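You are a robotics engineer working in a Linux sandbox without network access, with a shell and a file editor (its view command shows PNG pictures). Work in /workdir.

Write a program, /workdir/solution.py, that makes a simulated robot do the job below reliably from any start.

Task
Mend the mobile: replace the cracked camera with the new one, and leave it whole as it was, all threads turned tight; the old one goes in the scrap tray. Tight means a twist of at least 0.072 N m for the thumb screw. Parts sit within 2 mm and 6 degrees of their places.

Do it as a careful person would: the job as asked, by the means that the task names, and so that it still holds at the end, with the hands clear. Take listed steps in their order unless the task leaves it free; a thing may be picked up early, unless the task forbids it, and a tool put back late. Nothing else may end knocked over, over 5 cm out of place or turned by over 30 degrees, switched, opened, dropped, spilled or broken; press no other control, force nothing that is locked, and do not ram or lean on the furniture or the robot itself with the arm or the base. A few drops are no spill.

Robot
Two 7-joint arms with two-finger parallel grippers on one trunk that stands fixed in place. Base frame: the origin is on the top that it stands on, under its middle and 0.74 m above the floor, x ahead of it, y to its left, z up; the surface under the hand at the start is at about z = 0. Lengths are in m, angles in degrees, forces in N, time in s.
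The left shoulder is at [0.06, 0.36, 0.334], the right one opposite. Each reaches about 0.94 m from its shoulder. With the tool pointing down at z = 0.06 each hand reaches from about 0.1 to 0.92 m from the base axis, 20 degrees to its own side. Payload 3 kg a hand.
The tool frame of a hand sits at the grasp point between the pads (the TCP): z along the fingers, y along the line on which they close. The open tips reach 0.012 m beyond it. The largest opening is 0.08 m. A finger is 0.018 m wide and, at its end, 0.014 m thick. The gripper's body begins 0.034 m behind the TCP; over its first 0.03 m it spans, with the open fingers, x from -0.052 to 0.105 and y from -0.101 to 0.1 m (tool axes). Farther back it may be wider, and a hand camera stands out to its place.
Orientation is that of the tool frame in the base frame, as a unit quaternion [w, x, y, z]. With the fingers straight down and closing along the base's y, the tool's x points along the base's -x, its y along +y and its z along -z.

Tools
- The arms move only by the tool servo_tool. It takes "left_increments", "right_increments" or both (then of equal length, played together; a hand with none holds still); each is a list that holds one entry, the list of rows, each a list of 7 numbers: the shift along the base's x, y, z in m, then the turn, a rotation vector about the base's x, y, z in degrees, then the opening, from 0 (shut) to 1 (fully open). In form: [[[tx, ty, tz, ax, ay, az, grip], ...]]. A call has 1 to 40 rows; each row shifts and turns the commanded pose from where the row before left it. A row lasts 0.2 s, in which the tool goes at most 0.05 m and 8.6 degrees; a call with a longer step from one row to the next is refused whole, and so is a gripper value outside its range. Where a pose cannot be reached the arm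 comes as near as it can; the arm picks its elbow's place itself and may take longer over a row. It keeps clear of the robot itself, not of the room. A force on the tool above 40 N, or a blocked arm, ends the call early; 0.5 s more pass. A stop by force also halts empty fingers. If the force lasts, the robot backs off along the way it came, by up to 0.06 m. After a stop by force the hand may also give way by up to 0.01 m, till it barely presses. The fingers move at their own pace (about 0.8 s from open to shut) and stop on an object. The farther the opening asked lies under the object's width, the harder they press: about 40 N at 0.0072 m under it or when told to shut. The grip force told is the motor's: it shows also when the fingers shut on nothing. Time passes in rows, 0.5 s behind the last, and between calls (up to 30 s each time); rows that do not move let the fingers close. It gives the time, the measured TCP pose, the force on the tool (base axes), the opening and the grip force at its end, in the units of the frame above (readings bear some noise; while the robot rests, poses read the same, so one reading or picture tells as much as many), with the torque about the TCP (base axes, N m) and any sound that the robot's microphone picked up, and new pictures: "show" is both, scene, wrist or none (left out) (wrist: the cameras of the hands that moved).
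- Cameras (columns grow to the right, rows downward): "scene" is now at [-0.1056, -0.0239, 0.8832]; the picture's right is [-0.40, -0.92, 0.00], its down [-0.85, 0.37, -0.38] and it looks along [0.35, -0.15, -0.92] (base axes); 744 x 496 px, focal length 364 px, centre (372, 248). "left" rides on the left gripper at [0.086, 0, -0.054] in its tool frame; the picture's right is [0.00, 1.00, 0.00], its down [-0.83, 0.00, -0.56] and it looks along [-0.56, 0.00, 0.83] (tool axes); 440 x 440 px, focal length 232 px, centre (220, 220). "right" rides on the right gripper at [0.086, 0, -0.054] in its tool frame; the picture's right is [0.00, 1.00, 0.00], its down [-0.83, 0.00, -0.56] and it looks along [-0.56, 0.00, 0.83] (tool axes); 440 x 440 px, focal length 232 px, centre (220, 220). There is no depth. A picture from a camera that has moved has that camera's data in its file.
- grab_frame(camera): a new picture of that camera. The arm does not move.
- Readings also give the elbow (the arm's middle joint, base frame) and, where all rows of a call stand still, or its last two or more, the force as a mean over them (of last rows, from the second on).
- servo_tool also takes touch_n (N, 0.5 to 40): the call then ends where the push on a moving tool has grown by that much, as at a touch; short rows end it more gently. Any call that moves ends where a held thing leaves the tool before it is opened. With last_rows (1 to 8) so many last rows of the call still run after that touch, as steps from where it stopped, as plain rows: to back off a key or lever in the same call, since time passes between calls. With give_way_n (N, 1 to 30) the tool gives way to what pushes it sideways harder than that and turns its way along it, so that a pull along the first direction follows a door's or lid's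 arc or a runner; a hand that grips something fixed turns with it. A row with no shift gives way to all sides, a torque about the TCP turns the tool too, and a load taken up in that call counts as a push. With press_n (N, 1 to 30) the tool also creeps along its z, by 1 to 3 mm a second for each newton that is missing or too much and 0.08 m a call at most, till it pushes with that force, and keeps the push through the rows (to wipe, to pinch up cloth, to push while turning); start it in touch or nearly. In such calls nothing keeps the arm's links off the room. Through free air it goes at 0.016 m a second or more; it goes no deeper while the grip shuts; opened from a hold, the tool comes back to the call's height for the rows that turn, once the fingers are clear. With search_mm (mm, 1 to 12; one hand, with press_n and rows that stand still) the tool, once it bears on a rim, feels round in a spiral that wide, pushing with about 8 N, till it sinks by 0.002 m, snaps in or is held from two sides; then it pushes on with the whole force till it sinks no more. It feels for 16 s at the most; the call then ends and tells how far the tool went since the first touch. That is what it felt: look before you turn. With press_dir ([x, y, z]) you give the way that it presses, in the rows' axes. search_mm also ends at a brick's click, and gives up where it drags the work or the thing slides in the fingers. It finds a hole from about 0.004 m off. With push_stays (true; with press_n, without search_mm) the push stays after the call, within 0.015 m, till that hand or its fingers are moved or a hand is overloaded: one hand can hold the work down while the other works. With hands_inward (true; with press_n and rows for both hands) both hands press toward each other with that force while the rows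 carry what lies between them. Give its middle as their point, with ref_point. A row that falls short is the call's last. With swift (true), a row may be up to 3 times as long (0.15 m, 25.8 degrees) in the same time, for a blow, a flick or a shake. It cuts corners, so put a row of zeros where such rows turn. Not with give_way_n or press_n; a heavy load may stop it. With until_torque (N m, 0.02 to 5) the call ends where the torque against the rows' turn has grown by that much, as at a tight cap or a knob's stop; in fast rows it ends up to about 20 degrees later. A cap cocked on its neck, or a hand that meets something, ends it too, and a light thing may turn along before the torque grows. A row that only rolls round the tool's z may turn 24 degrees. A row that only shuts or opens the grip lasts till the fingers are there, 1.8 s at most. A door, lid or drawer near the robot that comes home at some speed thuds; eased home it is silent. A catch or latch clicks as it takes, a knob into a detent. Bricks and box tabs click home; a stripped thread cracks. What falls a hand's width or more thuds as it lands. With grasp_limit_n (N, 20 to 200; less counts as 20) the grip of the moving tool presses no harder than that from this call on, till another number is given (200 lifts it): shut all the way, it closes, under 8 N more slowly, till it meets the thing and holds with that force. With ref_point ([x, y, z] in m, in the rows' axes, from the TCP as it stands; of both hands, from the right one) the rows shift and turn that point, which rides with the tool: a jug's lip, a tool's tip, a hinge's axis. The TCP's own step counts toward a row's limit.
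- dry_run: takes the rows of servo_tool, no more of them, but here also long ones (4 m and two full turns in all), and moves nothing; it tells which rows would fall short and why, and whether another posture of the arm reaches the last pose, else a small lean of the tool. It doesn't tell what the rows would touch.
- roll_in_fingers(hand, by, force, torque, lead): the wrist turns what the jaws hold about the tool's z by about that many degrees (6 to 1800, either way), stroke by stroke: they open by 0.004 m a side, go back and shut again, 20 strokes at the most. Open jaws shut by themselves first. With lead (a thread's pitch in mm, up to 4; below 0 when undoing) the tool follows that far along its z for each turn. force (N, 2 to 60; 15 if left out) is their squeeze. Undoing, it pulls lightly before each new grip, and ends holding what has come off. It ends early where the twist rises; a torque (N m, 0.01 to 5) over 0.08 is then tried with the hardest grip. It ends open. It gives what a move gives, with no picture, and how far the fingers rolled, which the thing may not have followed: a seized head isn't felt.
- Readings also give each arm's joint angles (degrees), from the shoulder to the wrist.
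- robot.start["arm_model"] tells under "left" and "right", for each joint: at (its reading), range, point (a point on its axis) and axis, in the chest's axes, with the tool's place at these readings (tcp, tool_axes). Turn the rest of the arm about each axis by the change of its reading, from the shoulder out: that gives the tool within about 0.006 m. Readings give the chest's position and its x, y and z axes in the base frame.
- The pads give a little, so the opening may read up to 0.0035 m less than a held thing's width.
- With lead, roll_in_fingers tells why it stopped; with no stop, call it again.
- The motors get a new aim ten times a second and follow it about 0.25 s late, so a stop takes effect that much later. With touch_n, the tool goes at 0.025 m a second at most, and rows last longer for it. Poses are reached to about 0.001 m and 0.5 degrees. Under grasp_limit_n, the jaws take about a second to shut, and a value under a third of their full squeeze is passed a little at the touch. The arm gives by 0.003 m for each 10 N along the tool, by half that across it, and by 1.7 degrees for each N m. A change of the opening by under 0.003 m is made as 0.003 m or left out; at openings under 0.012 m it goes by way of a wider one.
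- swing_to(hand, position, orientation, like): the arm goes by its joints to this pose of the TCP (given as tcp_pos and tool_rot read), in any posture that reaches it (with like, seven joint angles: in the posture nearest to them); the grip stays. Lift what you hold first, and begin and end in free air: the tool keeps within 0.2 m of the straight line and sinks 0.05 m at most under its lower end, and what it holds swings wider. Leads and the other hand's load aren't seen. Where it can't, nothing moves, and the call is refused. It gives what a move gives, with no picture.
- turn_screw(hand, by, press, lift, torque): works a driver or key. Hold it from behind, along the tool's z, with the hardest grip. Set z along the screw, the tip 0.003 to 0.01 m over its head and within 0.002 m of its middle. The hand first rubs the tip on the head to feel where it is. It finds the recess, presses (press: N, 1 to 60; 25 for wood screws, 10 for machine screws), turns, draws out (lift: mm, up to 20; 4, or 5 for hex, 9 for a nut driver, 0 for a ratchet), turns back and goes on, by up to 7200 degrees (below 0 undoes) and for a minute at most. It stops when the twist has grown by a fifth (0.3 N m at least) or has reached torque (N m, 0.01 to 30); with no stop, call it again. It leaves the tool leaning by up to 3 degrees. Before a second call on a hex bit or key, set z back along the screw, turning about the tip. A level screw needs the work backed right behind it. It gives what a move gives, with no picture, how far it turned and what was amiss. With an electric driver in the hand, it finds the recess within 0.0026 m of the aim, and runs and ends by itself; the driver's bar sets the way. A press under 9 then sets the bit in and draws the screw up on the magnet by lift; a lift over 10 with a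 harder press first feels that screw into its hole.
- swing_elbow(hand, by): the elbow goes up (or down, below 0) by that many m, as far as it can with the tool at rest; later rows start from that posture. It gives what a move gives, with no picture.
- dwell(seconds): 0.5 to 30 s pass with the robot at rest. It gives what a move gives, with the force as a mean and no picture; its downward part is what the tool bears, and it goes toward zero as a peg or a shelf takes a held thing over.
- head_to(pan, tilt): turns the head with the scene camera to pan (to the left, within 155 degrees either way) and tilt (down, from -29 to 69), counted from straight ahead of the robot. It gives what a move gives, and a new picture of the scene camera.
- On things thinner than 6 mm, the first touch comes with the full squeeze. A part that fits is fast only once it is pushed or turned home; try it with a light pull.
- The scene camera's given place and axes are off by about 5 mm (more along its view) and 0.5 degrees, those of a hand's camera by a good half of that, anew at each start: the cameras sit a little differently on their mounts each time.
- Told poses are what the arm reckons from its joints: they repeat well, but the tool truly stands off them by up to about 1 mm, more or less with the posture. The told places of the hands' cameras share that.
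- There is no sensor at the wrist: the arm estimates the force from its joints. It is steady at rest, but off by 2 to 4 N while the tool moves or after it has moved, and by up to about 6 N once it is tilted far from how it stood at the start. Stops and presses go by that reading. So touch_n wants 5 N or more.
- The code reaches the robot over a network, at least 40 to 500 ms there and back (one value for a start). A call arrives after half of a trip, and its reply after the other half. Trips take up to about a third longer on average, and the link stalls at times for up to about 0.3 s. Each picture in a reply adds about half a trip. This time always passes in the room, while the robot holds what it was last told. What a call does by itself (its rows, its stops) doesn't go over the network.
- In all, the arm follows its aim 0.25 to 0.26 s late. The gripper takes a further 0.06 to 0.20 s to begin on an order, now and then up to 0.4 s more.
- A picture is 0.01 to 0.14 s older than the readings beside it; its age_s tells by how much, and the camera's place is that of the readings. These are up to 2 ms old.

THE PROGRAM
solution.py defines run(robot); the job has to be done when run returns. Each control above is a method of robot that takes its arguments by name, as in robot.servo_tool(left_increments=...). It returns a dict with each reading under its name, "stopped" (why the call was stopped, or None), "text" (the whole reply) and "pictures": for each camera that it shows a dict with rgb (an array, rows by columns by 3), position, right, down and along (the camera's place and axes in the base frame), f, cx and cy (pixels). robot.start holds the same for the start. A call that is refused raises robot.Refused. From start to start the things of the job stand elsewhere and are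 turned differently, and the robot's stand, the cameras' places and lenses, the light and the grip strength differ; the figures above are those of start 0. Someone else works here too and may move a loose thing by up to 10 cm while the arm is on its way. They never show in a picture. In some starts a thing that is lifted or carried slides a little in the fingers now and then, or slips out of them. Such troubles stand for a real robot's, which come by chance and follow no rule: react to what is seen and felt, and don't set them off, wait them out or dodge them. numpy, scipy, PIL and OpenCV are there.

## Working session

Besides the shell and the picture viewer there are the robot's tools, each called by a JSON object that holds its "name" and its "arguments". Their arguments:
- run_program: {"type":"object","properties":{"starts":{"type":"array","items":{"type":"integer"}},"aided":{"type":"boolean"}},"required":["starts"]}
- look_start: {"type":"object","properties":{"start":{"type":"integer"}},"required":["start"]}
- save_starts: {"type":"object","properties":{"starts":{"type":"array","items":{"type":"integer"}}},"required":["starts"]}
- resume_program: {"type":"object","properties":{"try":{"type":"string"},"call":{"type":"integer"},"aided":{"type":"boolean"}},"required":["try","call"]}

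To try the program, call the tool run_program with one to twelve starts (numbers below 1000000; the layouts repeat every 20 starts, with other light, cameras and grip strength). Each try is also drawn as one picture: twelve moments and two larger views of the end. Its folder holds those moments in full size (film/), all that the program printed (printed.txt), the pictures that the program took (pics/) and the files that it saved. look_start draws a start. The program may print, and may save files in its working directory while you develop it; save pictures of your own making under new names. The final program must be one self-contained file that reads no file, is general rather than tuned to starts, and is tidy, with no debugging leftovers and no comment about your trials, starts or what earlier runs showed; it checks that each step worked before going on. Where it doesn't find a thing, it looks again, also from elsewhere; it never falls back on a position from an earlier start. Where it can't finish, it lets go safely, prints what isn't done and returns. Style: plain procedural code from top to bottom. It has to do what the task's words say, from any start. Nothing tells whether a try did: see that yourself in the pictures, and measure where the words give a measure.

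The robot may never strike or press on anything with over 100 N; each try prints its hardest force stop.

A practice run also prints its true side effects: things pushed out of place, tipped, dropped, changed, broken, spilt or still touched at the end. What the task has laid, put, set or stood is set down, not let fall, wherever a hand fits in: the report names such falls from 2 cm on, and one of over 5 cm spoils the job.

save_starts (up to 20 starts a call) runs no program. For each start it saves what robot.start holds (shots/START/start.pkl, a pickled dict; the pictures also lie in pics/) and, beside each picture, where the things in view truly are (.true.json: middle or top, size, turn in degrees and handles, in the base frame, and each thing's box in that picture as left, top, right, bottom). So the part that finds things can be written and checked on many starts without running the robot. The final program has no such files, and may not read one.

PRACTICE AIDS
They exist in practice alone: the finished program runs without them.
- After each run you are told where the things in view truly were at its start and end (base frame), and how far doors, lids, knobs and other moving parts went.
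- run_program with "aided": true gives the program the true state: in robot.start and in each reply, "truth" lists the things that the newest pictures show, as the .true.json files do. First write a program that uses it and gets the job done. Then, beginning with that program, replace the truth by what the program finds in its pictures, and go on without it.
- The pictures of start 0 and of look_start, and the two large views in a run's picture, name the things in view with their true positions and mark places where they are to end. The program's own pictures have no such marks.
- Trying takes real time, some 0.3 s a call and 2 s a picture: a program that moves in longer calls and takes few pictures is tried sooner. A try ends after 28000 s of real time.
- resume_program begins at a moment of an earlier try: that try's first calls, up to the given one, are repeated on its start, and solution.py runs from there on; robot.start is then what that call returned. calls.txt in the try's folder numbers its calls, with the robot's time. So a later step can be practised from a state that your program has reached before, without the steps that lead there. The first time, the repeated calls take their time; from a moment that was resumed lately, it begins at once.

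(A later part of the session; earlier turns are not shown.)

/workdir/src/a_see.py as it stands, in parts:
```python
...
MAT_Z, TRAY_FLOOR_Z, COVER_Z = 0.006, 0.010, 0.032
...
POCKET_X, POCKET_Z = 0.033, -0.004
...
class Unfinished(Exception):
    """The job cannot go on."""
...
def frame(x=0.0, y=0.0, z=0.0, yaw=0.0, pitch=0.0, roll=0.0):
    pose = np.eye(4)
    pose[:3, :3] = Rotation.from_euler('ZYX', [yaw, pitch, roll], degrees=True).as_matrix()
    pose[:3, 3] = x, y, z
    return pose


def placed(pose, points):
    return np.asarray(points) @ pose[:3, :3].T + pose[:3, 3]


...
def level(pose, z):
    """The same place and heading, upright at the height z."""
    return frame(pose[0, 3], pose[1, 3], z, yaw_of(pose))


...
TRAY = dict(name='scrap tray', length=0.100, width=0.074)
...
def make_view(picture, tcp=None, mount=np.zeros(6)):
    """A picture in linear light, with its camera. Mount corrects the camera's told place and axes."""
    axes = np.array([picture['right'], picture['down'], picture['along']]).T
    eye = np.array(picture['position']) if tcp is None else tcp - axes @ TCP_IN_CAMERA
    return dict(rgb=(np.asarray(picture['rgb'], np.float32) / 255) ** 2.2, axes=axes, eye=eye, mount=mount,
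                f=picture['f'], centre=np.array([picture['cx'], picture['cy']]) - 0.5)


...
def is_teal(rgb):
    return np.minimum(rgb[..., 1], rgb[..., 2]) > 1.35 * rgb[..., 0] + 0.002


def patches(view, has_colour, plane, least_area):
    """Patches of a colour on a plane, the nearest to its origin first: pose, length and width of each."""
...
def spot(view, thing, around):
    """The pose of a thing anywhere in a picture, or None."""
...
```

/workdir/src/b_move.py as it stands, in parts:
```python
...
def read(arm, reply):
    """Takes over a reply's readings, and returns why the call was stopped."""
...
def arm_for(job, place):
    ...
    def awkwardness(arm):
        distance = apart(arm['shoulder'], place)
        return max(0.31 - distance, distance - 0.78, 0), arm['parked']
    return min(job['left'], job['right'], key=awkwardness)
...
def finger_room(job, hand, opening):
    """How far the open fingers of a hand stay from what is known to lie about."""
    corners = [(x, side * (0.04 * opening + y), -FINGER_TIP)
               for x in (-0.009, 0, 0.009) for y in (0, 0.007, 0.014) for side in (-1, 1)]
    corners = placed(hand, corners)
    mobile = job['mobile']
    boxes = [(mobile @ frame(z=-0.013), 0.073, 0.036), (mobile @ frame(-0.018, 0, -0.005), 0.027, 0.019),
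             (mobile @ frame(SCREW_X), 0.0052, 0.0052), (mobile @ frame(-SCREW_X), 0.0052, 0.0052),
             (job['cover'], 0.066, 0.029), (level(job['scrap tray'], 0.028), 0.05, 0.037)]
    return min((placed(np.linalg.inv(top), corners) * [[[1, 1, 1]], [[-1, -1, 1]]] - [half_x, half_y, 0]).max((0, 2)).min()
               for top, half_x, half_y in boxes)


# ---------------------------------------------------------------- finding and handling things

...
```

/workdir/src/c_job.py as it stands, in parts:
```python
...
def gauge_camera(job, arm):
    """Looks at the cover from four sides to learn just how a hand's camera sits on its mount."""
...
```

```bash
    return held and cover is not None and placed(cover, [[SCREW_X, 0, 0], [-SCREW_X, 0, 0]])[:, 2].max() < COVER_Z + 0.001


def undo_screws(job):
    """Turns both screws out of their threads. They stay in the cover's holes, where they cannot get lost."""
    arm = job['right']
    for side in (-1, 1):
        for count in (9, 3, 3, 6):
            height = look_at_screw(job, side, screw_yaw(job))
            straddle_screw(job, side, height, 1)
            strokes(arm, count, 1, 200)
            if comes_free(job):
                break
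        else:
            raise Unfinished('a thumb screw does not come out of its thread')


def tighten(arm):
    """Turns the screw between the fingers till it takes the twist, then once more till the pads slip on it."""
    reply = arm['robot'].roll_in_fingers(hand=arm['side'], by=720, force=20, torque=TWIST, lead=1000 * PITCH)
    arm['grip'] = SCREW['opening']
    if 'rose to the torque' not in (read(arm, reply) or ''):
        return False
    servo(arm, [[0, 0, 0, 0, 0, 0, 0]] + [[0, 0, 0, 0, 0, -8, 0]] * 4 + [[0, 0, 0, 0, 0, 0, SCREW['opening']]],
          grasp_limit_n=28)
    return True


def do_up_screws(job):
    arm = job['right']
    for side in (1, -1):
        height = look_at_screw(job, side, screw_yaw(job))
        for _ in range(TRIES):
            straddle_screw(job, side, height, -1)
            strokes(arm, int(np.clip(height - HEAD_HEIGHT + 0.001, 0, THREAD_LENGTH + 0.0002) / PITCH * 360 / 264), -1, 20)
            tight = tighten(arm)
            height = look_at_screw(job, side, screw_yaw(job))
            if tight and height < HEAD_HEIGHT + 0.001:
                break
        else:
            raise Unfinished('a thumb screw does not get tight')


# ---------------------------------------------------------------- the steps of the job

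def survey(job):
    """Finds the mat and the mobile with the head, and gauges both hand cameras on the mobile's cover."""
    for arm in (job['left'], job['right']):
        rise_to(arm, 0.36)
    for arm in (job['left'], job['right']):
        park(arm)
    for pan, tilt in ((0, 66), (-30, 62), (30, 62), (0, 50)):
        view = make_view(job['robot'].head_to(pan=pan, tilt=tilt)['pictures']['scene'])
        for mat, length, width in patches(view, is_teal, frame(0.35, 0, MAT_Z), 0.06)[:1]:
            job['back'] = placed(mat, [[x * length, y * width, 0] for x in (-0.5, 0.5) for y in (-0.5, 0.5)])[:, 0].max() + 0.04
            tray = spot(view, TRAY, mat)
            job['scrap tray'] = mat if tray is None else tray
            for pose, _, _ in patches(view, is_yellow, level(mat, COVER_Z), 0.003)[:1]:
                job['mobile'] = job['cover'] = pose
        if 'mobile' in job:
            break
    else:
        raise Unfinished('the mobile is not seen on a work mat')
    for arm in (job['left'], job['right']):
        gauge_camera(job, arm)
    job['cracked camera'] = job['mobile'] @ frame(POCKET_X, 0, POCKET_Z)
    job['new camera'] = frame(-0.09, -0.1) @ job['mobile']


def gauge_camera(job, arm):
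    """Looks at the cover from four sides to learn just how a hand's camera sits on its mount."""
    for z in (SEARCH_Z, SEARCH_Z + 0.04, SEARCH_Z + 0.08):
        travel(job, arm, frame(*job['cover'][:2, 3], z), 1.0)
        views = [look(arm)]
        cover = spot(views[0], COVER, job['cover'])
        if cover is None:
            continue
        for yaw, height in ((80, 0.08), (160, 0.07), (230, 0.1)):
            travel(job, arm, frame(*cover[:2, 3], height, yaw * arm['sign']))
            views.append(look(arm))
        result = calibrate(views, cover)
        if result is not None:
            arm['mount'], job['cover'] = result
            job['mobile'] = job['cover']
            return
    raise Unfinished(f"the {arm['side']} hand's camera does not see the mobile well")


def free_spot(job):
    """A bare place on the mat for the cover and the fingers round it, on the side away from the tray if there is one."""
    arm, mobile, size = job['right'], job['mobile'], 0.002
    away = 1 if job['scrap tray'][1, 3] <= mobile[1, 3] else -1
    for side, margin in ((away, 0.018), (away, 0.006), (-away, 0.006)):
        middle = frame(0, 0.17 * side) @ level(mobile, MAT_Z)
        travel(job, arm, frame(middle[0, 3] + 0.03, middle[1, 3], SWING_Z), 1.0)
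        view = look(arm)
        rgb, points, inside = from_above(view, view['rgb'], middle, 90, size)
        bare = cv2.medianBlur(np.uint8(inside & is_teal(rgb)), 3)
        footprint = np.ones((int((0.108 + 2 * margin) / size), int((0.132 + 2 * margin) / size)), np.uint8)
        spots = points[cv2.erode(bare, footprint, borderValue=0) > 0]
        spots = spots[(spots[:, 0] < job['back'] - 0.13) & (np.linalg.norm(spots - arm['shoulder'][:3, 3], axis=1) > 0.31)]
        if len(spots):
            x, y, _ = spots[np.linalg.norm(spots - middle[:3, 3], axis=1).argmin()]
            return frame(x, y, MAT_Z + COVER['height'], yaw_of(mobile))
    raise Unfinished('there is no room on the mat for the cover')


def take_off_cover(job):
    arm = job['right']
    for _ in range(TRIES):
        goal = free_spot(job)
        if pick(job, arm, COVER):
            set_down(job, arm, goal)
        cover = seek(job, COVER)
        if abs(cover[2, 3] - goal[2, 3]) < 0.002 and tilt_of(cover) < 2 and apart(cover, goal) < 0.03:
            return
    raise Unfinished('the cover does not get onto the mat')


def look_inside(job, arm):
    """Looks into the open mobile and updates its pose. Returns the view and the pose of the camera's pocket."""
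    for z in (0.085, 0.105):
        hands = [level(job['mobile'] @ frame(0.03, 0, 0, yaw) if yaw == 0 else job['mobile'] @ frame(-0.03, 0, 0, yaw), z)
                 for yaw in (0, 180)]
        travel(job, arm, max(hands, key=lambda hand: handiness(job, arm, hand)), 1.0)
        view = look(arm)
        mobile = match(view, OPEN_MOBILE, [job['mobile']])
        if mobile is not None:
            job['mobile'] = mobile
            return view, mobile @ frame(POCKET_X, 0, POCKET_Z)
    raise Unfinished('the open mobile does not look as it should')


def handier_way(job, arm, goal):
    """A goal for the held camera as it is or turned half round, whichever suits the arm."""
    return max(goal, goal @ frame(yaw=180), key=lambda pose: handiness(job, arm, pose @ np.linalg.inv(arm['in_hand'])))


def put_in_tray(job, arm):
    """Sets the held camera down in the middle of the tray, once the tray is seen to be still there."""
    for _ in range(TRIES):
        goal = handier_way(job, arm, job['scrap tray'] @ frame(z=OLD_CAMERA['height'], yaw=90))
        if not carry(job, arm, goal @ frame(0.035)):
            return
        tray = spot(look(arm), TRAY, goal)
        if tray is not None and apart(tray, goal) < 0.012:
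            set_down(job, arm, goal)
            return
        if tray is None:
            tray = seek(job, TRAY)
        job['scrap tray'] = tray
    raise Unfinished('the scrap tray does not stay in sight')


def scrap_old_camera(job):
    park(job['right'])
    seek(job, TRAY)
    for _ in range(TRIES):
        arm = arm_for(job, job['scrap tray'])
        if pick(job, arm, OLD_CAMERA):
            put_in_tray(job, arm)
        camera = seek(job, OLD_CAMERA)
        x, y, z = placed(np.linalg.inv(seek(job, TRAY)), camera[:3, 3])
        if abs(x) < 0.042 and abs(y) < 0.03:
            return
    raise Unfinished('the cracked camera does not get into the tray')


def camera_is_seated(job, arm):
    view, pocket = look_inside(job, arm)
    camera = match(view, NEW_CAMERA, [pocket], FLAT)
    return (camera is not None and not is_cracked(view, camera)
            and close_to(turned_like(camera, pocket, 90), pocket, 0.0012, 4))


def seat_new_camera(job):
    for _ in range(TRIES):
        arm = arm_for(job, seek(job, NEW_CAMERA))
        _, pocket = look_inside(job, arm)
        if (pick(job, arm, NEW_CAMERA) and set_down(job, arm, handier_way(job, arm, pocket))
                and camera_is_seated(job, arm)):
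            return
    raise Unfinished('the new camera does not go into its pocket')


def put_on_cover(job):
    arm = job['right']
    for _ in range(TRIES):
        if not camera_is_seated(job, arm):
            seat_new_camera(job)
            continue
        seek(job, COVER)
        if not pick(job, arm, COVER):
            continue
        if set_down(job, arm, job['mobile']):
            cover = find_near(look(arm), COVER, job['mobile'])
            if cover is not None and is_closed(cover) and close_to(cover, job['mobile'], 0.003, 3):
                job['mobile'] = job['cover'] = level(cover, COVER_Z)
                return
        seek(job, COVER)
        take_off_cover(job)
    raise Unfinished('the cover does not sit down on the mobile')


def withdraw(arm):
    """Sets down what a hand still holds, and takes the hand out of the way."""
    if arm['load'] is not None:
        move(arm, raised(arm['pose'], 0.015 - arm['pose'][2, 3]), pace=0.002, touch_n=7)
        release(arm, arm['load'])
    elif arm['grip'] == 0:
        set_grip(arm, SCREW['opening'])
    park(arm)


def run(robot):
    job = dict(robot=robot, left=make_arm(robot, 'left'), right=make_arm(robot, 'right'))
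    steps = [('find the mobile', survey),
             ('undo the screws', undo_screws),
             ('take off the cover', take_off_cover),
             ('put the cracked camera in the scrap tray', scrap_old_camera),
             ('seat the new camera', seat_new_camera),
             ('put on the cover', put_on_cover),
             ('tighten the screws', do_up_screws)]
    for done, (_, step) in enumerate(steps):
        try:
            step(job)
        except (Unfinished, robot.Refused) as reason:
            print(f"Stopped because {reason}. Not done: {', '.join(name for name, _ in steps[done:])}.")
            break
    else:
        print('The mobile is mended.')
    for arm in (job['left'], job['right']):
        try:
            withdraw(arm)
        except (Unfinished, robot.Refused) as reason:
            print(f"The {arm['side']} hand is not back in its place: {reason}.")
EOF
cat > src/hook.py <<'EOF'


# ======== practice-only logging hook
import pickle as _pk, traceback as _tb, sys as _sys
_LOG, _S = [], dict(t=0, truth=None, out=open('trace.txt', 'w', buffering=1))
def _p(*a): print('%6.1f' % _S['t'], *a, file=_S['out'])
def _d(P):
    if P is None: return 'None'
    return '[%.1f %.1f %.1f | %.1f %.1f %.1f]' % (*(P[:3, 3] * 1000), *Rotation.from_matrix(P[:3, :3]).as_euler('ZYX', degrees=True))
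def _who(n=2):
    f = _sys._getframe(n); out = []
    while f is not None and len(out) < 3:
        if f.f_code.co_name in _MINE: out.append(f.f_code.co_name)
        f = f.f_back
    return '<'.join(out)
_MINE = {k for k, v in list(globals().items()) if callable(v) and not k.startswith('_')} - {'servo', 'run'}
class _Proxy:
    def __init__(s, r): s._r = r; s.start = r.start; s.Refused = r.Refused; s.n = 0
    def __getattr__(s, k):
        f = getattr(s._r, k)
        def g(**kw):
            r = f(**kw); s.n += 1
            _S['t'] = r.get('time_s', _S['t'])
            if r.get('pictures'): _S['truth'] = r.get('truth'); _S['pic'] = list(r['pictures'].values())[0]
            h = kw.get('hand') or ('left' if 'left_increments' in kw else 'right' if 'right_increments' in kw else None)
            if h:
                extra = [l for l in r['text'].split('\n') if not l.startswith(('left', 'right', 'time', 'chest', 'head', 'stopped', 'stops so'))]
                _p('  #%d' % s.n, _who(), h[0], r[h + '_tcp_pos'], 'w', r[h + '_gripper_width'], 'F', r[h + '_ft_force'], 'J', [round(j) for j in r[h + '_joint angles']], '!! ' + r['stopped'] if r['stopped'] else '', *(['>>'] + extra if extra else []))
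            return r
        return g
_NAMES = {'cover': 'yellow back cover', 'open mobile': 'rugged mobile'}
def _true(name):
    return [(t['centre'][:2], t['foot_top_z'][1], t['yaw'], t['tilt']) for t in _S['truth'] or [] if t['name'] == _NAMES.get(name, name)]
_mv = make_view
def make_view(picture, tcp=None, mount=np.zeros(6)):
    v = _mv(picture, tcp, mount); v['n'] = len(_LOG)
    _LOG.append(dict(tag=_who(), hand='-', pic=picture, pos=None if tcp is None else np.round(tcp, 4).tolist(), mount=mount, truth=_S['truth'], t=_S['t']))
    return v
_look = look
def look(arm):
    v = _look(arm); _LOG[-1].update(hand=arm['side'], H=arm['pose'], in_hand=arm['in_hand'], width=arm['width']); return v
_fit = fit
def fit(*a):
    r = _fit(*a); _S['share'] = max(_S.get('share', 0), r[1]); return r
def _wrap(name):
    f = globals()[name]
    def g(view, thing, *a, **k):
        _S['share'] = 0
        r = f(view, thing, *a, **k)
        if not (name == 'match' and _sys._getframe(1).f_code.co_name in ('find_near', 'spot', 'calibrate')):
            _p('v%d' % view['n'], name, _who(), thing['name'], _d(r), '%.2f' % _S['share'], 'true', _true(thing['name']))
        return r
    globals()[name] = g
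for _n in ('match', 'spot', 'find_near'): _wrap(_n)
def _wrap2(name, show):
    f = globals()[name]
    def g(*a, **k):
        r = f(*a, **k); _p('=', name, show(r, *a)); return r
    globals()[name] = g
_wrap2('calibrate', lambda r, *a: r and (np.round(r[0][:3] * 1000, 1), np.round(np.degrees(r[0][3:]), 2), _d(r[1])))
_wrap2('look_at_screw', lambda r, *a: ('%.1f' % (r * 1000), _true('thumb screw')))
_wrap2('comes_free', lambda r, *a: r)
_wrap2('check_load', lambda r, job, arm: (r, _d(arm['in_hand'])))
_wrap2('free_spot', lambda r, *a: _d(r))
_wrap2('camera_is_seated', lambda r, *a: r)
_wrap2('set_down', lambda r, job, arm, goal: (r, _d(goal)))
_run = run
def run(robot):
    try:
        _run(_Proxy(robot))
    except Exception:
        _tb.print_exc(file=_sys.stdout)
    finally:
        _pk.dump(_LOG, open('log.pkl', 'wb'))
EOF
cat > build.sh <<'EOF'
#!/bin/sh
cd /workdir
cat src/a_see.py src/b_move.py src/c_job.py > src/final.py
if [ "$1" = final ]; then cp src/final.py solution.py; else cat src/final.py src/hook.py $2 > solution.py; fi
python3 -m py_compile solution.py && wc -l solution.py
EOF
chmod +x build.sh && ./build.sh && cat > dev/t8.py <<'EOF'
exec(open('src/final.py').read())
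import sys; sys.path.insert(0,'dev')
from h import *
G=globals(); ALL=pickle.load(open('dev/all.pkl','rb')); ims=[]
for run_,(V,P) in ALL.items():
    print(run_,desc(P)); v=V[0]
    m=patches(v,is_teal,frame(0.35,0,MAT_Z),0.06); print(' mat',[(desc(p)[[0,1,3]],round(a,3),round(b,3)) for p,a,b in m])
    print(' yellow',[(desc(p)[[0,1,3]],round(a,3),round(b,3)) for p,a,b in patches(v,is_yellow,level(m[0][0],COVER_Z),0.003)][:2])
    for i,v in enumerate(V):
        if v['tag'] in ('scene','tray','scrapped'):
            print('  ',i,v['tag'],[(desc(p)[[0,1,3]],round(a,3),round(b,3)) for p,a,b in patches(v,is_red,frame(.3,-.1,.024),0.003)],[(t['centre'],t['yaw']) for t in true(v,'scrap tray')])
    for side in ('left','right'):
        vs=[dict(v,mount=np.zeros(6)) for v in V if v['tag']=='calib' and v['side']==side]
        t0=time.time(); c=spot(vs[0],COVER,P); r=calibrate(vs,c); print('  ',side,desc(c),r[0]*1000,desc(r[1]),'%.1f'%(time.time()-t0))
    v=V[1]; rgb,pts,ins=from_above(v,v['rgb'],level(P,MAT_Z),120,0.002); im=rgb**(1/2.2)*255; im[is_teal(rgb)]=(0,0,255); im[is_yellow(rgb)]=(255,255,0); im[is_red(rgb)]=(255,0,0); im[~ins]=0; ims.append(im)
    v=V[0]; rgb,pts,ins=from_above(v,v['rgb'],level(P,MAT_Z),120,0.003); im=rgb**(1/2.2)*255; im[is_teal(rgb)]=(0,0,255); im[is_yellow(rgb)]=(255,255,0); im[is_red(rgb)]=(255,0,0); im[~ins]=0; ims.append(im)
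save(ims,5)
L=eng.load('015_start25')
for i in (4,9,10,15,16,23):
    e=L[i]; v=make_view(e['pic'],np.array(e['pos'])); v['truth']=e['truth']; t0=time.time(); c=spot(v,COVER,frame(*e['pos']))
    print(i,None if c is None else desc(c),[(t['centre'],t['yaw'],t['tilt']) for t in true(v,'yellow back cover')],'%.1f'%(time.time()-t0))
EOF
python3 dev/t8.py
```

```text
955 solution.py
013_start0 [294.81 -19.29  32.   -89.93   0.     0.  ]
 mat [(array([315., -28.,  90.]), 0.652, 0.298)]
 yellow [(array([296., -27.,  90.]), 0.126, 0.062), (array([550.06,   9.28,  73.69]), 0.133, 0.06)]
   0 scene [(array([ 256.5 , -259.06,   30.47]), 0.098, 0.079)] [([0.253, -0.256, 0.017], 31.0)]
   40 tray [(array([ 252.47, -254.12,   30.96]), 0.103, 0.091)] [([0.253, -0.256, 0.017], 31.0)]
   41 scrapped [(array([ 255.29, -250.24,   29.25]), 0.102, 0.088)] [([0.256, -0.252, 0.017], 29.0)]
   left [296.34 -19.6   35.08 -89.89  -0.46  -0.11] [-1.04 -2.74  2.07 -1.98  9.71  3.37] [295.52 -19.32  32.   -89.79   0.     0.  ] 1.6
   right [291.73 -18.83  37.9  -90.07  -0.06   0.3 ] [-0.84 -0.18  6.49  5.09  2.7  -0.88] [294.81 -19.29  32.   -89.93   0.     0.  ] 1.6
014_start20 [295.1  -19.8   32.   -89.96   0.     0.  ]
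 mat [(array([304.68, -21.8 ,  89.59]), 0.659, 0.298)]
 yellow [(array([286.68, -21.67,  89.59]), 0.132, 0.068), (array([543.13,  14.82,  72.49]), 0.137, 0.063)]
   0 scene [(array([ 245.25, -256.69,   30.7 ]), 0.101, 0.082)] [([0.253, -0.256, 0.017], 31.0)]
   6 tray [(array([ 253.01, -255.82,   30.47]), 0.106, 0.078)] [([0.253, -0.256, 0.017], 31.0)]
   left [294.95 -22.    32.41 -90.36  -0.43   0.17] [ 1.64 -0.36  0.48 -1.15  4.47  5.67] [295.22 -19.79  32.   -90.41   0.     0.  ] 1.6
   right [295.17 -23.53  28.48 -89.91   0.06   0.18] [ 3.55  2.71 -3.01  5.45  0.8   0.62] [295.1  -19.8   32.   -89.96   0.     0.  ] 1.8
014_start23 [344.96 -19.93  32.   -90.21   0.     0.  ]
 mat [(array([346., -26.,  90.]), 0.656, 0.296)]
 yellow [(array([329., -25.,  90.]), 0.13, 0.066), (array([595.45,  -4.67,  72.98]), 0.133, 0.062)]
   0 scene [(array([ 204.2 , -206.4 ,   12.53]), 0.1, 0.079)] [([0.216, -0.203, 0.017], 13.0)]
   6 tray [(array([ 216.44, -203.46,   12.53]), 0.106, 0.078)] [([0.216, -0.203, 0.017], 13.0)]
   left [346.06 -18.97  35.31 -89.98   0.01  -0.01] [-0.61 -3.44  2.65 -5.1  -0.83 -1.02] [345.01 -19.72  32.   -89.96   0.     0.  ] 1.6
   right [348.7  -19.77  29.91 -90.08  -0.27   0.37] [-0.55 -1.88 -3.76  0.28  2.21  3.35] [344.96 -19.93  32.   -90.21   0.     0.  ] 1.7
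014_start28 [344.94  30.19  32.   -90.05   0.     0.  ]
 mat [(array([343.,  39.,  90.]), 0.658, 0.298)]
 yellow [(array([325.,  37.,  90.]), 0.132, 0.064), (array([583.94,  74.7 ,  71.2 ]), 0.137, 0.062)]
   0 scene [(array([ 406.54, -179.96,   88.53]), 0.1, 0.079)] [([0.425, -0.19, 0.017], -90.0)]
   6 tray [(array([ 426., -191.,   90.]), 0.102, 0.08)] [([0.425, -0.19, 0.017], -90.0)]
   left [344.97  31.02  35.7  -90.18  -0.02   0.02] [-0.61 -2.32  3.03 -1.41 -0.62  0.12] [344.97  30.35  32.   -90.19   0.     0.  ] 1.7
   right [344.76  28.91  31.4  -89.93  -0.03  -0.19] [ 0.89  0.42 -0.63 -0.98  2.27  2.11] [344.94  30.19  32.   -90.05   0.     0.  ] 1.7
014_start31 [294.81  79.91  32.   -90.27   0.     0.  ]
 mat [(array([317.17,  88.11,  89.43]), 0.66, 0.301)]
 yellow [(array([299.15,  86.29,  89.43]), 0.132, 0.068), (array([558.61,  97.95,  74.61]), 0.14, 0.063)]
   0 scene [(array([ 264., -155.,  135.]), 0.103, 0.075)] [([0.261, -0.162, 0.017], 136.0)]
   6 tray [(array([ 261.5, -161.5,  135. ]), 0.1, 0.082)] [([0.261, -0.162, 0.017], 136.0)]
   left [295.64  81.35  33.92 -90.22  -0.21  -0.1 ] [-1.8  -2.03  1.37 -3.16  1.56  1.37] [295.1   79.77  32.   -90.24   0.     0.  ] 1.8
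   right [294.64  79.47  32.58 -90.21  -0.08  -0.07] [ 0.6  -0.34  0.66 -0.92 -1.24 -0.66] [294.81  79.91  32.   -90.27   0.     0.  ] 1.6
4 [294.97  29.8   34.46 -89.68  -0.09   0.06] [([0.295, 0.03, 0.024], -90.0, 0)] 1.2
9 [289.28 152.05  37.08 -89.53 -10.24   0.09] [([0.29, 0.15, 0.026], -90.0, 10)] 1.3
10 [290.16 151.97  36.94 -90.02 -10.3    0.07] [([0.29, 0.15, 0.026], -90.0, 10)] 1.1
15 None [([0.295, -0.024, 0.026], -89.0, 9)] 1.1
16 [294.87 -24.12  36.18 -88.48   8.95   0.41] [([0.295, -0.024, 0.026], -89.0, 9)] 1.1
23 None [([0.349, -0.039, 0.022], -178.0, 8)] 1.1
```

View /workdir/dev/m.png

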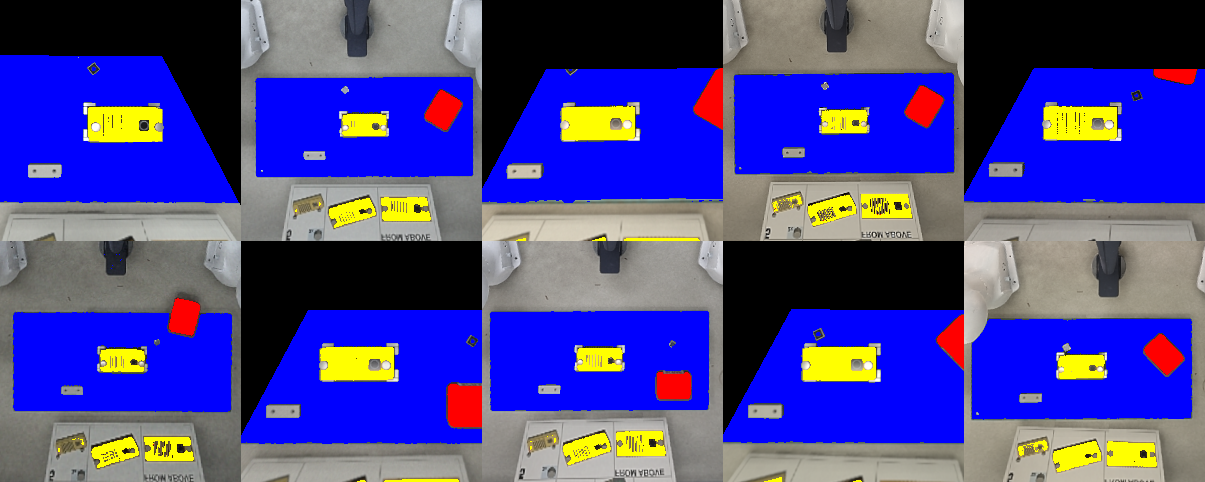

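```bash
cd /workdir && python3 - <<'EOF'
s=open('src/b_move.py').read()
a=s.index("    return min((placed(np.linalg.inv(top), corners) *"); b=s.index("# ---------------------------------------------------------------- finding and handling")
s=s[:a]+'''    room = 1.0
    for top, half_x, half_y in boxes:
        x, y, z = placed(np.linalg.inv(top), corners).T
        room = min(room, np.max([abs(x) - half_x, abs(y) - half_y, z], axis=0).min())
    return room


'''+s[b:]
s=s.replace("return max(0.31 - distance, distance - 0.78, 0), arm['parked']","return arm['load'] is None, max(0.31 - distance, distance - 0.78, 0), arm['parked']")
open('src/b_move.py','w').write(s)
s=open('src/c_job.py').read()
a=s.index("    for pan, tilt in ((0, 66)"); b=s.index("def gauge_camera")
s=s[:a]+'''    for pan, tilt in ((0, 66), (-30, 62), (30, 62), (0, 50)):
        view = make_view(job['robot'].head_to(pan=pan, tilt=tilt)['pictures']['scene'])
        mats = patches(view, is_teal, frame(0.35, 0, MAT_Z), 0.06)
        covers = patches(view, is_yellow, level(mats[0][0], COVER_Z), 0.003) if mats else []
        if covers:
            break
    else:
        raise Unfinished('the mobile is not seen on a work mat')
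    mat, length, width = mats[0]
    corners = placed(mat, [[x * length, y * width, 0] for x in (-0.5, 0.5) for y in (-0.5, 0.5)])
    job['back'] = corners[:, 0].max() + 0.04
    job['cover'] = covers[0][0]
    tray = spot(view, TRAY, mat)
    job['scrap tray'] = mat if tray is None else tray
    specks = [pose for pose, length, _ in patches(view, lambda rgb: ~is_teal(rgb), level(mat, 0.019), 0.00015)
              if length < 0.035]
    job['new camera'] = specks[0] if specks else mat
    for arm in (job['left'], job['right']):
        gauge_camera(job, arm)
    job['cracked camera'] = job['mobile'] @ frame(POCKET_X, 0, POCKET_Z)


'''+s[b:]
open('src/c_job.py','w').write(s)
EOF
./build.sh
```

```text
962 solution.py
```

{"name": "run_program", "arguments": {"starts": [25,21,38,29], "aided": true}}

```text
start 25: the program ran to its end; ended at 452 s after 292 calls; force stops 0; side effects: none; picture: runs/016_start25/film.png
truly, at the start (base frame, m): new camera middle [0.204, -0.112, 0.013], turned -80.0 degrees; yellow back cover middle [0.295, 0.03, 0.023], turned -90.0 degrees; thumb screw middle [0.295, 0.086, 0.032], turned -90.0 degrees; thumb screw middle [0.295, -0.025, 0.032], turned -90.0 degrees; scrap top [0.375, -0.19, 0.01], turned -90.0 degrees; rugged mobile leaflet middle [0.588, 0.023, 0.133], turned -90.0 degrees; scrap tray middle [0.375, -0.19, 0.017], turned -90.0 degrees; teal work mat middle [0.31, 0.03, 0.008], turned -90.0 degrees
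truly, at the end (base frame, m): thick phone battery middle [0.295, 0.049, 0.021], turned -89.0 degrees; new camera middle [0.295, -0.045, 0.015], turned -25.0 degrees; yellow back cover middle [0.295, 0.2, 0.015], turned -89.0 degrees; thumb screw middle [0.294, 0.255, 0.024], turned 108.0 degrees; thumb screw middle [0.295, 0.144, 0.024], turned 106.0 degrees; cracked camera middle [0.372, -0.191, 0.017], turned 92.0 degrees; scrap top [0.375, -0.19, 0.01], turned -90.0 degrees
Stopped because it found no way there; nothing moved. Not done: put on the cover, tighten the screws.

start 21: the program ran to its end; ended at 482 s after 329 calls; force stops 0; side effects: none; picture: runs/016_start21/film.png
truly, at the start (base frame, m): new camera middle [0.162, -0.102, 0.013], turned -5.0 degrees; yellow back cover middle [0.295, 0.08, 0.023], turned -90.0 degrees; scrap top [0.254, -0.112, 0.01], turned -114.0 degrees; rugged mobile leaflet middle [0.578, 0.106, 0.133], turned -89.0 degrees; scrap tray middle [0.254, -0.112, 0.017], turned -114.0 degrees; teal work mat middle [0.31, 0.08, 0.008], turned -90.0 degrees; rugged mobile middle [0.295, 0.08, 0.018], turned -90.0 degrees
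truly, at the end (base frame, m): thick phone battery middle [0.295, 0.099, 0.021], turned -90.0 degrees; new camera middle [0.295, 0.046, 0.023], turned 90.0 degrees; yellow back cover middle [0.299, 0.249, 0.015], turned -88.0 degrees; cracked camera middle [0.252, -0.112, 0.017], turned -25.0 degrees; scrap top [0.254, -0.112, 0.01], turned -114.0 degrees
Stopped because the new camera cannot be brought to its place. Not done: put on the cover, tighten the screws.

start 38: the program ran to its end; ended at 693 s after 375 calls; force stops 0; side effects: none; picture: runs/016_start38/film.png
truly, at the start (base frame, m): new camera middle [0.203, 0.122, 0.013], turned -26.0 degrees; yellow back cover middle [0.295, 0.03, 0.023], turned -90.0 degrees; thumb screw middle [0.295, 0.086, 0.032], turned -90.0 degrees; thumb screw middle [0.295, -0.025, 0.032], turned -90.0 degrees; scrap top [0.375, -0.19, 0.01], turned -90.0 degrees; rugged mobile leaflet middle [0.58, 0.015, 0.133], turned -89.0 degrees; scrap tray middle [0.375, -0.19, 0.017], turned -90.0 degrees; rugged mobile middle [0.295, 0.03, 0.018], turned -90.0 degrees; teal work mat middle [0.31, 0.03, 0.008], turned -90.0 degrees
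truly, at the end (base frame, m): yellow back cover middle [0.295, 0.031, 0.023], turned -90.0 degrees; thumb screw middle [0.294, -0.025, 0.032], turned 110.0 degrees; cracked camera middle [0.373, -0.191, 0.017], turned 0.0 degrees; scrap top [0.375, -0.19, 0.01], turned -90.0 degrees
The mobile is mended.

start 29: the program ran to its end; ended at 563 s after 248 calls; force stops 0; side effects: none; picture: runs/016_start29/film.png
truly, at the start (base frame, m): new camera middle [0.211, 0.045, 0.013], turned -114.0 degrees; yellow back cover middle [0.295, -0.02, 0.023], turned -90.0 degrees; scrap top [0.258, -0.246, 0.01], turned 33.0 degrees; rugged mobile leaflet middle [0.578, 0.007, 0.133], turned -90.0 degrees; scrap tray middle [0.258, -0.246, 0.017], turned 33.0 degrees; rugged mobile middle [0.295, -0.02, 0.018], turned -90.0 degrees; teal work mat middle [0.31, -0.02, 0.008], turned -90.0 degrees
truly, at the end (base frame, m): thick phone battery middle [0.295, -0.001, 0.021], turned -91.0 degrees; new camera middle [0.295, -0.052, 0.022], turned -91.0 degrees; yellow back cover middle [0.295, -0.019, 0.023], turned -91.0 degrees; thumb screw middle [0.294, -0.075, 0.032], turned 102.0 degrees; cracked camera middle [0.257, -0.246, 0.017], turned -56.0 degrees; scrap top [0.258, -0.246, 0.01], turned 33.0 degrees
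The mobile is mended.
```

```bash
cd /workdir && grep -v "^ *[0-9.]*   #" runs/016_start29/trace.txt | cut -c1-200; grep '!!' runs/016_start29/trace.txt | cut -c1-230
```

```text
   7.4 v0 spot survey scrap tray [255.4 -238.1 10.0 | 33.7 0.0 0.0] 0.00 true []
  13.3 v1 spot gauge_camera<survey cover [296.3 -18.3 28.0 | -89.9 -0.0 -0.1] 0.98 true [([0.295, -0.02], 0.032, -90.0, 0)]
  29.4 = calibrate (array([-1. ,  0.4, -4.3]), array([-0.18, -0.18,  0.62]), '[294.6 -19.8 32.0 | -90.6 0.0 0.0]')
  40.9 v5 spot gauge_camera<survey cover [293.0 -17.9 34.3 | -89.8 -0.2 -0.3] 0.99 true [([0.295, -0.02], 0.032, -90.0, 0)]
  57.0 = calibrate (array([-2.4, -0.5,  3.1]), array([-0.33,  0.05,  0.24]), '[295.3 -20.2 32.0 | -89.9 0.0 0.0]')
  65.7 v9 find_near look_at_screw<undo_screws cover [295.4 -20.0 32.0 | -89.8 0.1 -0.0] 0.91 true [([0.295, -0.02], 0.032, -90.0, 0)]
  65.7 = look_at_screw ('8.5', [([0.295, 0.036], 0.041, -90.0, 0), ([0.295, -0.075], 0.041, -90.0, 0)])
 129.8 v10 find_near comes_free<undo_screws cover [295.3 -19.9 32.1 | -89.2 0.2 -0.0] 0.73 true [([0.295, -0.02], 0.032, -89.0, 0)]
 132.6 = comes_free True
 136.3 v11 find_near look_at_screw<undo_screws cover [295.2 -20.1 32.1 | -89.3 0.1 -0.1] 0.91 true [([0.295, -0.02], 0.032, -89.0, 0)]
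 136.3 = look_at_screw ('8.3', [([0.294, 0.036], 0.045, 112.0, 0), ([0.296, -0.075], 0.041, -89.0, 0)])
 199.4 v12 find_near comes_free<undo_screws cover [294.8 -20.0 32.3 | -89.3 0.1 0.0] 0.72 true [([0.295, -0.02], 0.032, -89.0, 0)]
 202.2 = comes_free True
 208.8 = free_spot [295.2 149.9 23.0 | -89.3 0.0 0.0]
 213.6 v14 find_near pick<take_off_cover cover [295.0 -19.9 32.1 | -89.3 0.0 -0.1] 0.95 true [([0.295, -0.02], 0.032, -89.0, 0)]
 221.7 v15 find_near check_load<pick<take_off_cover cover [294.9 -20.2 57.1 | -89.3 0.1 -0.1] 0.91 true [([0.295, -0.02], 0.057, -89.0, 0)]
 221.7 = check_load (True, '[-0.5 -0.0 0.4 | -180.0 -0.1 -0.1]')
 225.9 v16 find_near check_load<carry<set_down cover [295.1 150.1 56.9 | -88.9 -0.0 -0.3] 0.82 true [([0.295, 0.15], 0.057, -89.0, 0)]
 225.9 = check_load (True, '[-0.5 -0.1 0.4 | -179.9 0.1 -0.2]')
 235.1 = set_down (True, '[295.2 149.9 23.0 | -89.3 0.0 0.0]')
 237.6 v17 spot seek<take_off_cover cover [295.5 149.6 23.1 | -89.4 0.0 0.0] 0.99 true [([0.295, 0.15], 0.023, -89.0, 0)]
 249.6 v18 spot seek<scrap_old_camera scrap tray [257.3 -246.4 10.0 | 33.7 0.0 0.0] 0.00 true [([0.258, -0.246], 0.028, 33.0, 0)]
 254.0 v19 find_near pick<scrap_old_camera cracked camera [295.0 -51.4 29.0 | -89.6 0.0 0.0] 0.85 true [([0.295, -0.052], 0.028, -90.0, 0)]
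 261.7 v20 find_near check_load<pick<scrap_old_camera cracked camera [295.1 -53.3 52.0 | -89.8 -1.0 -0.1] 0.87 true [([0.296, -0.052], 0.053, -89.0, 0)]
 261.7 = check_load (True, '[1.5 0.0 -4.5 | -0.2 -1.3 -0.5]')
 266.5 v21 find_near check_load<carry<put_in_tray cracked camera [277.1 -275.4 53.6 | -56.1 0.4 -0.0] 0.87 true [([0.277, -0.274], 0.055, -56.0, 1)]
 266.5 = check_load (True, '[1.5 0.0 -4.5 | -0.2 -1.3 -0.5]')
 268.1 v22 spot put_in_tray<scrap_old_camera scrap tray [264.3 -255.0 10.0 | 33.7 0.0 0.0] 0.00 true [([0.258, -0.246], 0.028, 33.0, 0)]
 270.7 v23 find_near check_load<carry<set_down cracked camera [257.0 -246.4 52.9 | -56.1 0.2 0.5] 0.88 true [([0.257, -0.246], 0.054, -56.0, 1)]
 270.7 = check_load (True, '[1.5 0.0 -4.5 | -0.2 -1.3 -0.5]')
 279.2 = set_down (True, '[257.3 -246.4 23.0 | -56.3 0.0 0.0]')
 283.9 v24 spot seek<scrap_old_camera cracked camera None 0.38 true [([0.257, -0.246], 0.023, -56.0, 0)]
 289.5 v25 spot seek<scrap_old_camera cracked camera None 0.42 true [([0.257, -0.246], 0.023, -56.0, 0)]
 293.4 v26 spot seek<scrap_old_camera cracked camera None 0.44 true [([0.257, -0.246], 0.023, -56.0, 0)]
 298.5 v27 spot seek<scrap_old_camera cracked camera None 0.37 true []
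 302.0 v28 spot seek<scrap_old_camera cracked camera [258.1 -238.2 32.0 | 33.0 0.0 0.0] 0.75 true [([0.257, -0.246], 0.023, -56.0, 0)]
 306.9 v29 spot seek<scrap_old_camera scrap tray [258.2 -245.8 10.0 | 33.7 0.0 0.0] 0.00 true [([0.258, -0.246], 0.028, 33.0, 0)]
 310.8 v30 spot seek<seat_new_camera new camera [212.4 51.2 32.0 | 155.8 0.0 0.0] 0.67 true [([0.211, 0.045], 0.019, -114.0, 0)]
 314.3 v31 match look_inside<seat_new_camera open mobile [294.9 -19.5 32.0 | -90.0 0.0 0.0] 0.87 true [([0.295, -0.02], 0.029, -89.0, 0)]
 318.3 v32 find_near pick<seat_new_camera new camera [210.7 45.7 19.7 | 156.3 0.0 0.0] 0.87 true [([0.211, 0.045], 0.019, -114.0, 0)]
 320.8 v33 find_near pick<seat_new_camera new camera [210.7 45.4 19.2 | 156.4 0.0 0.0] 0.87 true [([0.211, 0.045], 0.019, -114.0, 0)]
 328.6 v34 find_near check_load<pick<seat_new_camera new camera [209.7 44.0 52.8 | -114.0 -1.3 -0.3] 0.85 true [([0.211, 0.045], 0.054, -114.0, 0)]
 328.6 = check_load (True, '[1.1 -0.0 -4.9 | -0.5 -1.3 0.1]')
 332.3 v35 find_near check_load<carry<set_down new camera [294.9 -52.5 52.7 | -90.5 -0.2 -0.0] 0.87 true [([0.295, -0.051], 0.054, -90.0, 1)]
 332.3 = check_load (True, '[1.1 -0.0 -4.9 | -0.5 -1.3 0.1]')
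 340.3 = set_down (True, '[294.9 -52.5 28.0 | -90.0 0.0 0.0]')
 343.0 v36 match look_inside<camera_is_seated<seat_new_camera open mobile [294.6 -19.2 32.0 | -90.1 0.0 0.0] 0.83 true [([0.295, -0.019], 0.029, -89.0, 0)]
 343.0 v36 match camera_is_seated<seat_new_camera new camera [294.7 -52.2 28.0 | -89.3 0.0 0.0] 0.85 true [([0.295, -0.052], 0.028, -89.0, 0)]
 343.0 = camera_is_seated True
 353.4 v37 match look_inside<camera_is_seated<put_on_cover open mobile [295.2 -19.3 32.0 | -89.4 0.0 0.0] 0.93 true [([0.295, -0.019], 0.029, -89.0, 0)]
 353.4 v37 match camera_is_seated<put_on_cover new camera [295.6 -52.2 28.0 | -88.4 0.0 0.0] 0.87 true [([0.295, -0.052], 0.028, -89.0, 0)]
 353.4 = camera_is_seated True
 356.6 v38 spot seek<put_on_cover cover [295.4 149.9 23.2 | -89.4 -0.1 -0.1] 0.99 true [([0.295, 0.15], 0.023, -89.0, 0)]
 360.8 v39 find_near pick<put_on_cover cover [295.4 149.9 23.2 | -89.4 0.1 -0.1] 0.99 true [([0.295, 0.15], 0.023, -89.0, 0)]
 369.3 v40 find_near check_load<pick<put_on_cover cover [295.4 149.5 57.1 | -89.3 0.2 -0.1] 0.84 true [([0.295, 0.15], 0.057, -89.0, 0)]
 369.3 = check_load (True, '[-0.2 -0.0 1.6 | -180.0 0.2 0.1]')
 373.4 v41 find_near check_load<carry<set_down cover [295.0 -19.2 57.0 | -89.4 0.1 -0.1] 0.86 true [([0.295, -0.019], 0.057, -89.0, 0)]
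 373.4 = check_load (True, '[-0.2 -0.0 1.6 | -180.0 0.1 0.1]')
 381.8 = set_down (True, '[295.2 -19.3 32.0 | -89.4 0.0 0.0]')
 383.0 v42 find_near put_on_cover cover [294.9 -19.5 31.9 | -89.4 -0.0 -0.1] 0.96 true [([0.295, -0.019], 0.032, -89.0, 0)]
 387.8 v43 find_near look_at_screw<do_up_screws cover [294.8 -19.5 32.2 | -89.4 0.1 0.0] 0.93 true [([0.295, -0.019], 0.032, -89.0, 0)]
 387.8 = look_at_screw ('12.9', [([0.295, 0.036], 0.045, 109.0, 0), ([0.296, -0.075], 0.045, 110.0, 0)])
 471.7 v44 find_near look_at_screw<do_up_screws cover [295.1 -19.6 32.2 | -90.5 0.1 -0.1] 0.93 true [([0.295, -0.019], 0.032, -91.0, 0)]
 471.7 = look_at_screw ('8.3', [([0.296, 0.036], 0.045, 107.0, 0), ([0.294, -0.075], 0.041, 102.0, 0)])
 474.8 v45 find_near look_at_screw<do_up_screws cover [295.2 -19.5 31.9 | -90.5 0.1 -0.0] 0.92 true [([0.295, -0.019], 0.032, -91.0, 0)]
 474.8 = look_at_screw ('12.7', [([0.296, 0.036], 0.045, 107.0, 0), ([0.294, -0.075], 0.041, 102.0, 0)])
 557.7 v46 find_near look_at_screw<do_up_screws cover [295.1 -19.5 31.8 | -90.5 0.2 -0.0] 0.91 true [([0.295, -0.019], 0.032, -91.0, 0)]
 557.7 = look_at_screw ('8.9', [([0.296, 0.036], 0.041, 100.0, 0), ([0.294, -0.075], 0.041, 102.0, 0)])
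 232.4   #99 move<set_down<take_off_cover r [0.2954, 0.1503, 0.0226] w 0.0575 F [1.2, -0.6, 1.2] J [60, 34, 5, 122, -8, 23, -20] !! stopped in row 22 (right hand): the force on the tool changed by as much as was asked; the command
 276.8   #130 move<set_down<put_in_tray l [0.2566, -0.2455, 0.0266] w 0.0172 F [1.1, 0.5, 2.6] J [82, 43, -11, 104, 13, 35, 8] !! stopped in row 20 (left hand): the force on the tool changed by as much as was asked; the commanded 
 337.9   #175 move<set_down<seat_new_camera l [0.2955, -0.0525, 0.0338] w 0.0172 F [0.3, -1.8, 1.5] J [-1, 44, 54, 134, -67, 39, 16] !! stopped in row 17 (left hand): the force on the tool changed by as much as was asked; the comm
 379.0   #203 move<set_down<put_on_cover r [0.2949, -0.0192, 0.0305] w 0.0575 F [1.4, 0.9, 1.9] J [54, 20, 1, 151, -4, 10, -32] !! stopped in row 17 (right hand): the force on the tool changed by as much as was asked; the commande
 466.9   #222 tighten<do_up_screws r [0.2947, -0.0751, 0.0448] w 0.0233 F [1.9, -0.5, -0.5] J [67, 14, -12, 159, 20, 8, -10] !! the twist at the wrist rose to the torque asked for >> fingers rolled: 225.0 strokes: 3
 549.3   #241 tighten<do_up_screws r [0.2953, 0.0358, 0.0453] w 0.0233 F [1.2, 0.2, 2.0] J [55, 21, 4, 143, -3, 16, -97] !! the twist at the wrist rose to the torque asked for >> fingers rolled: 64.0 strokes: 3
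```

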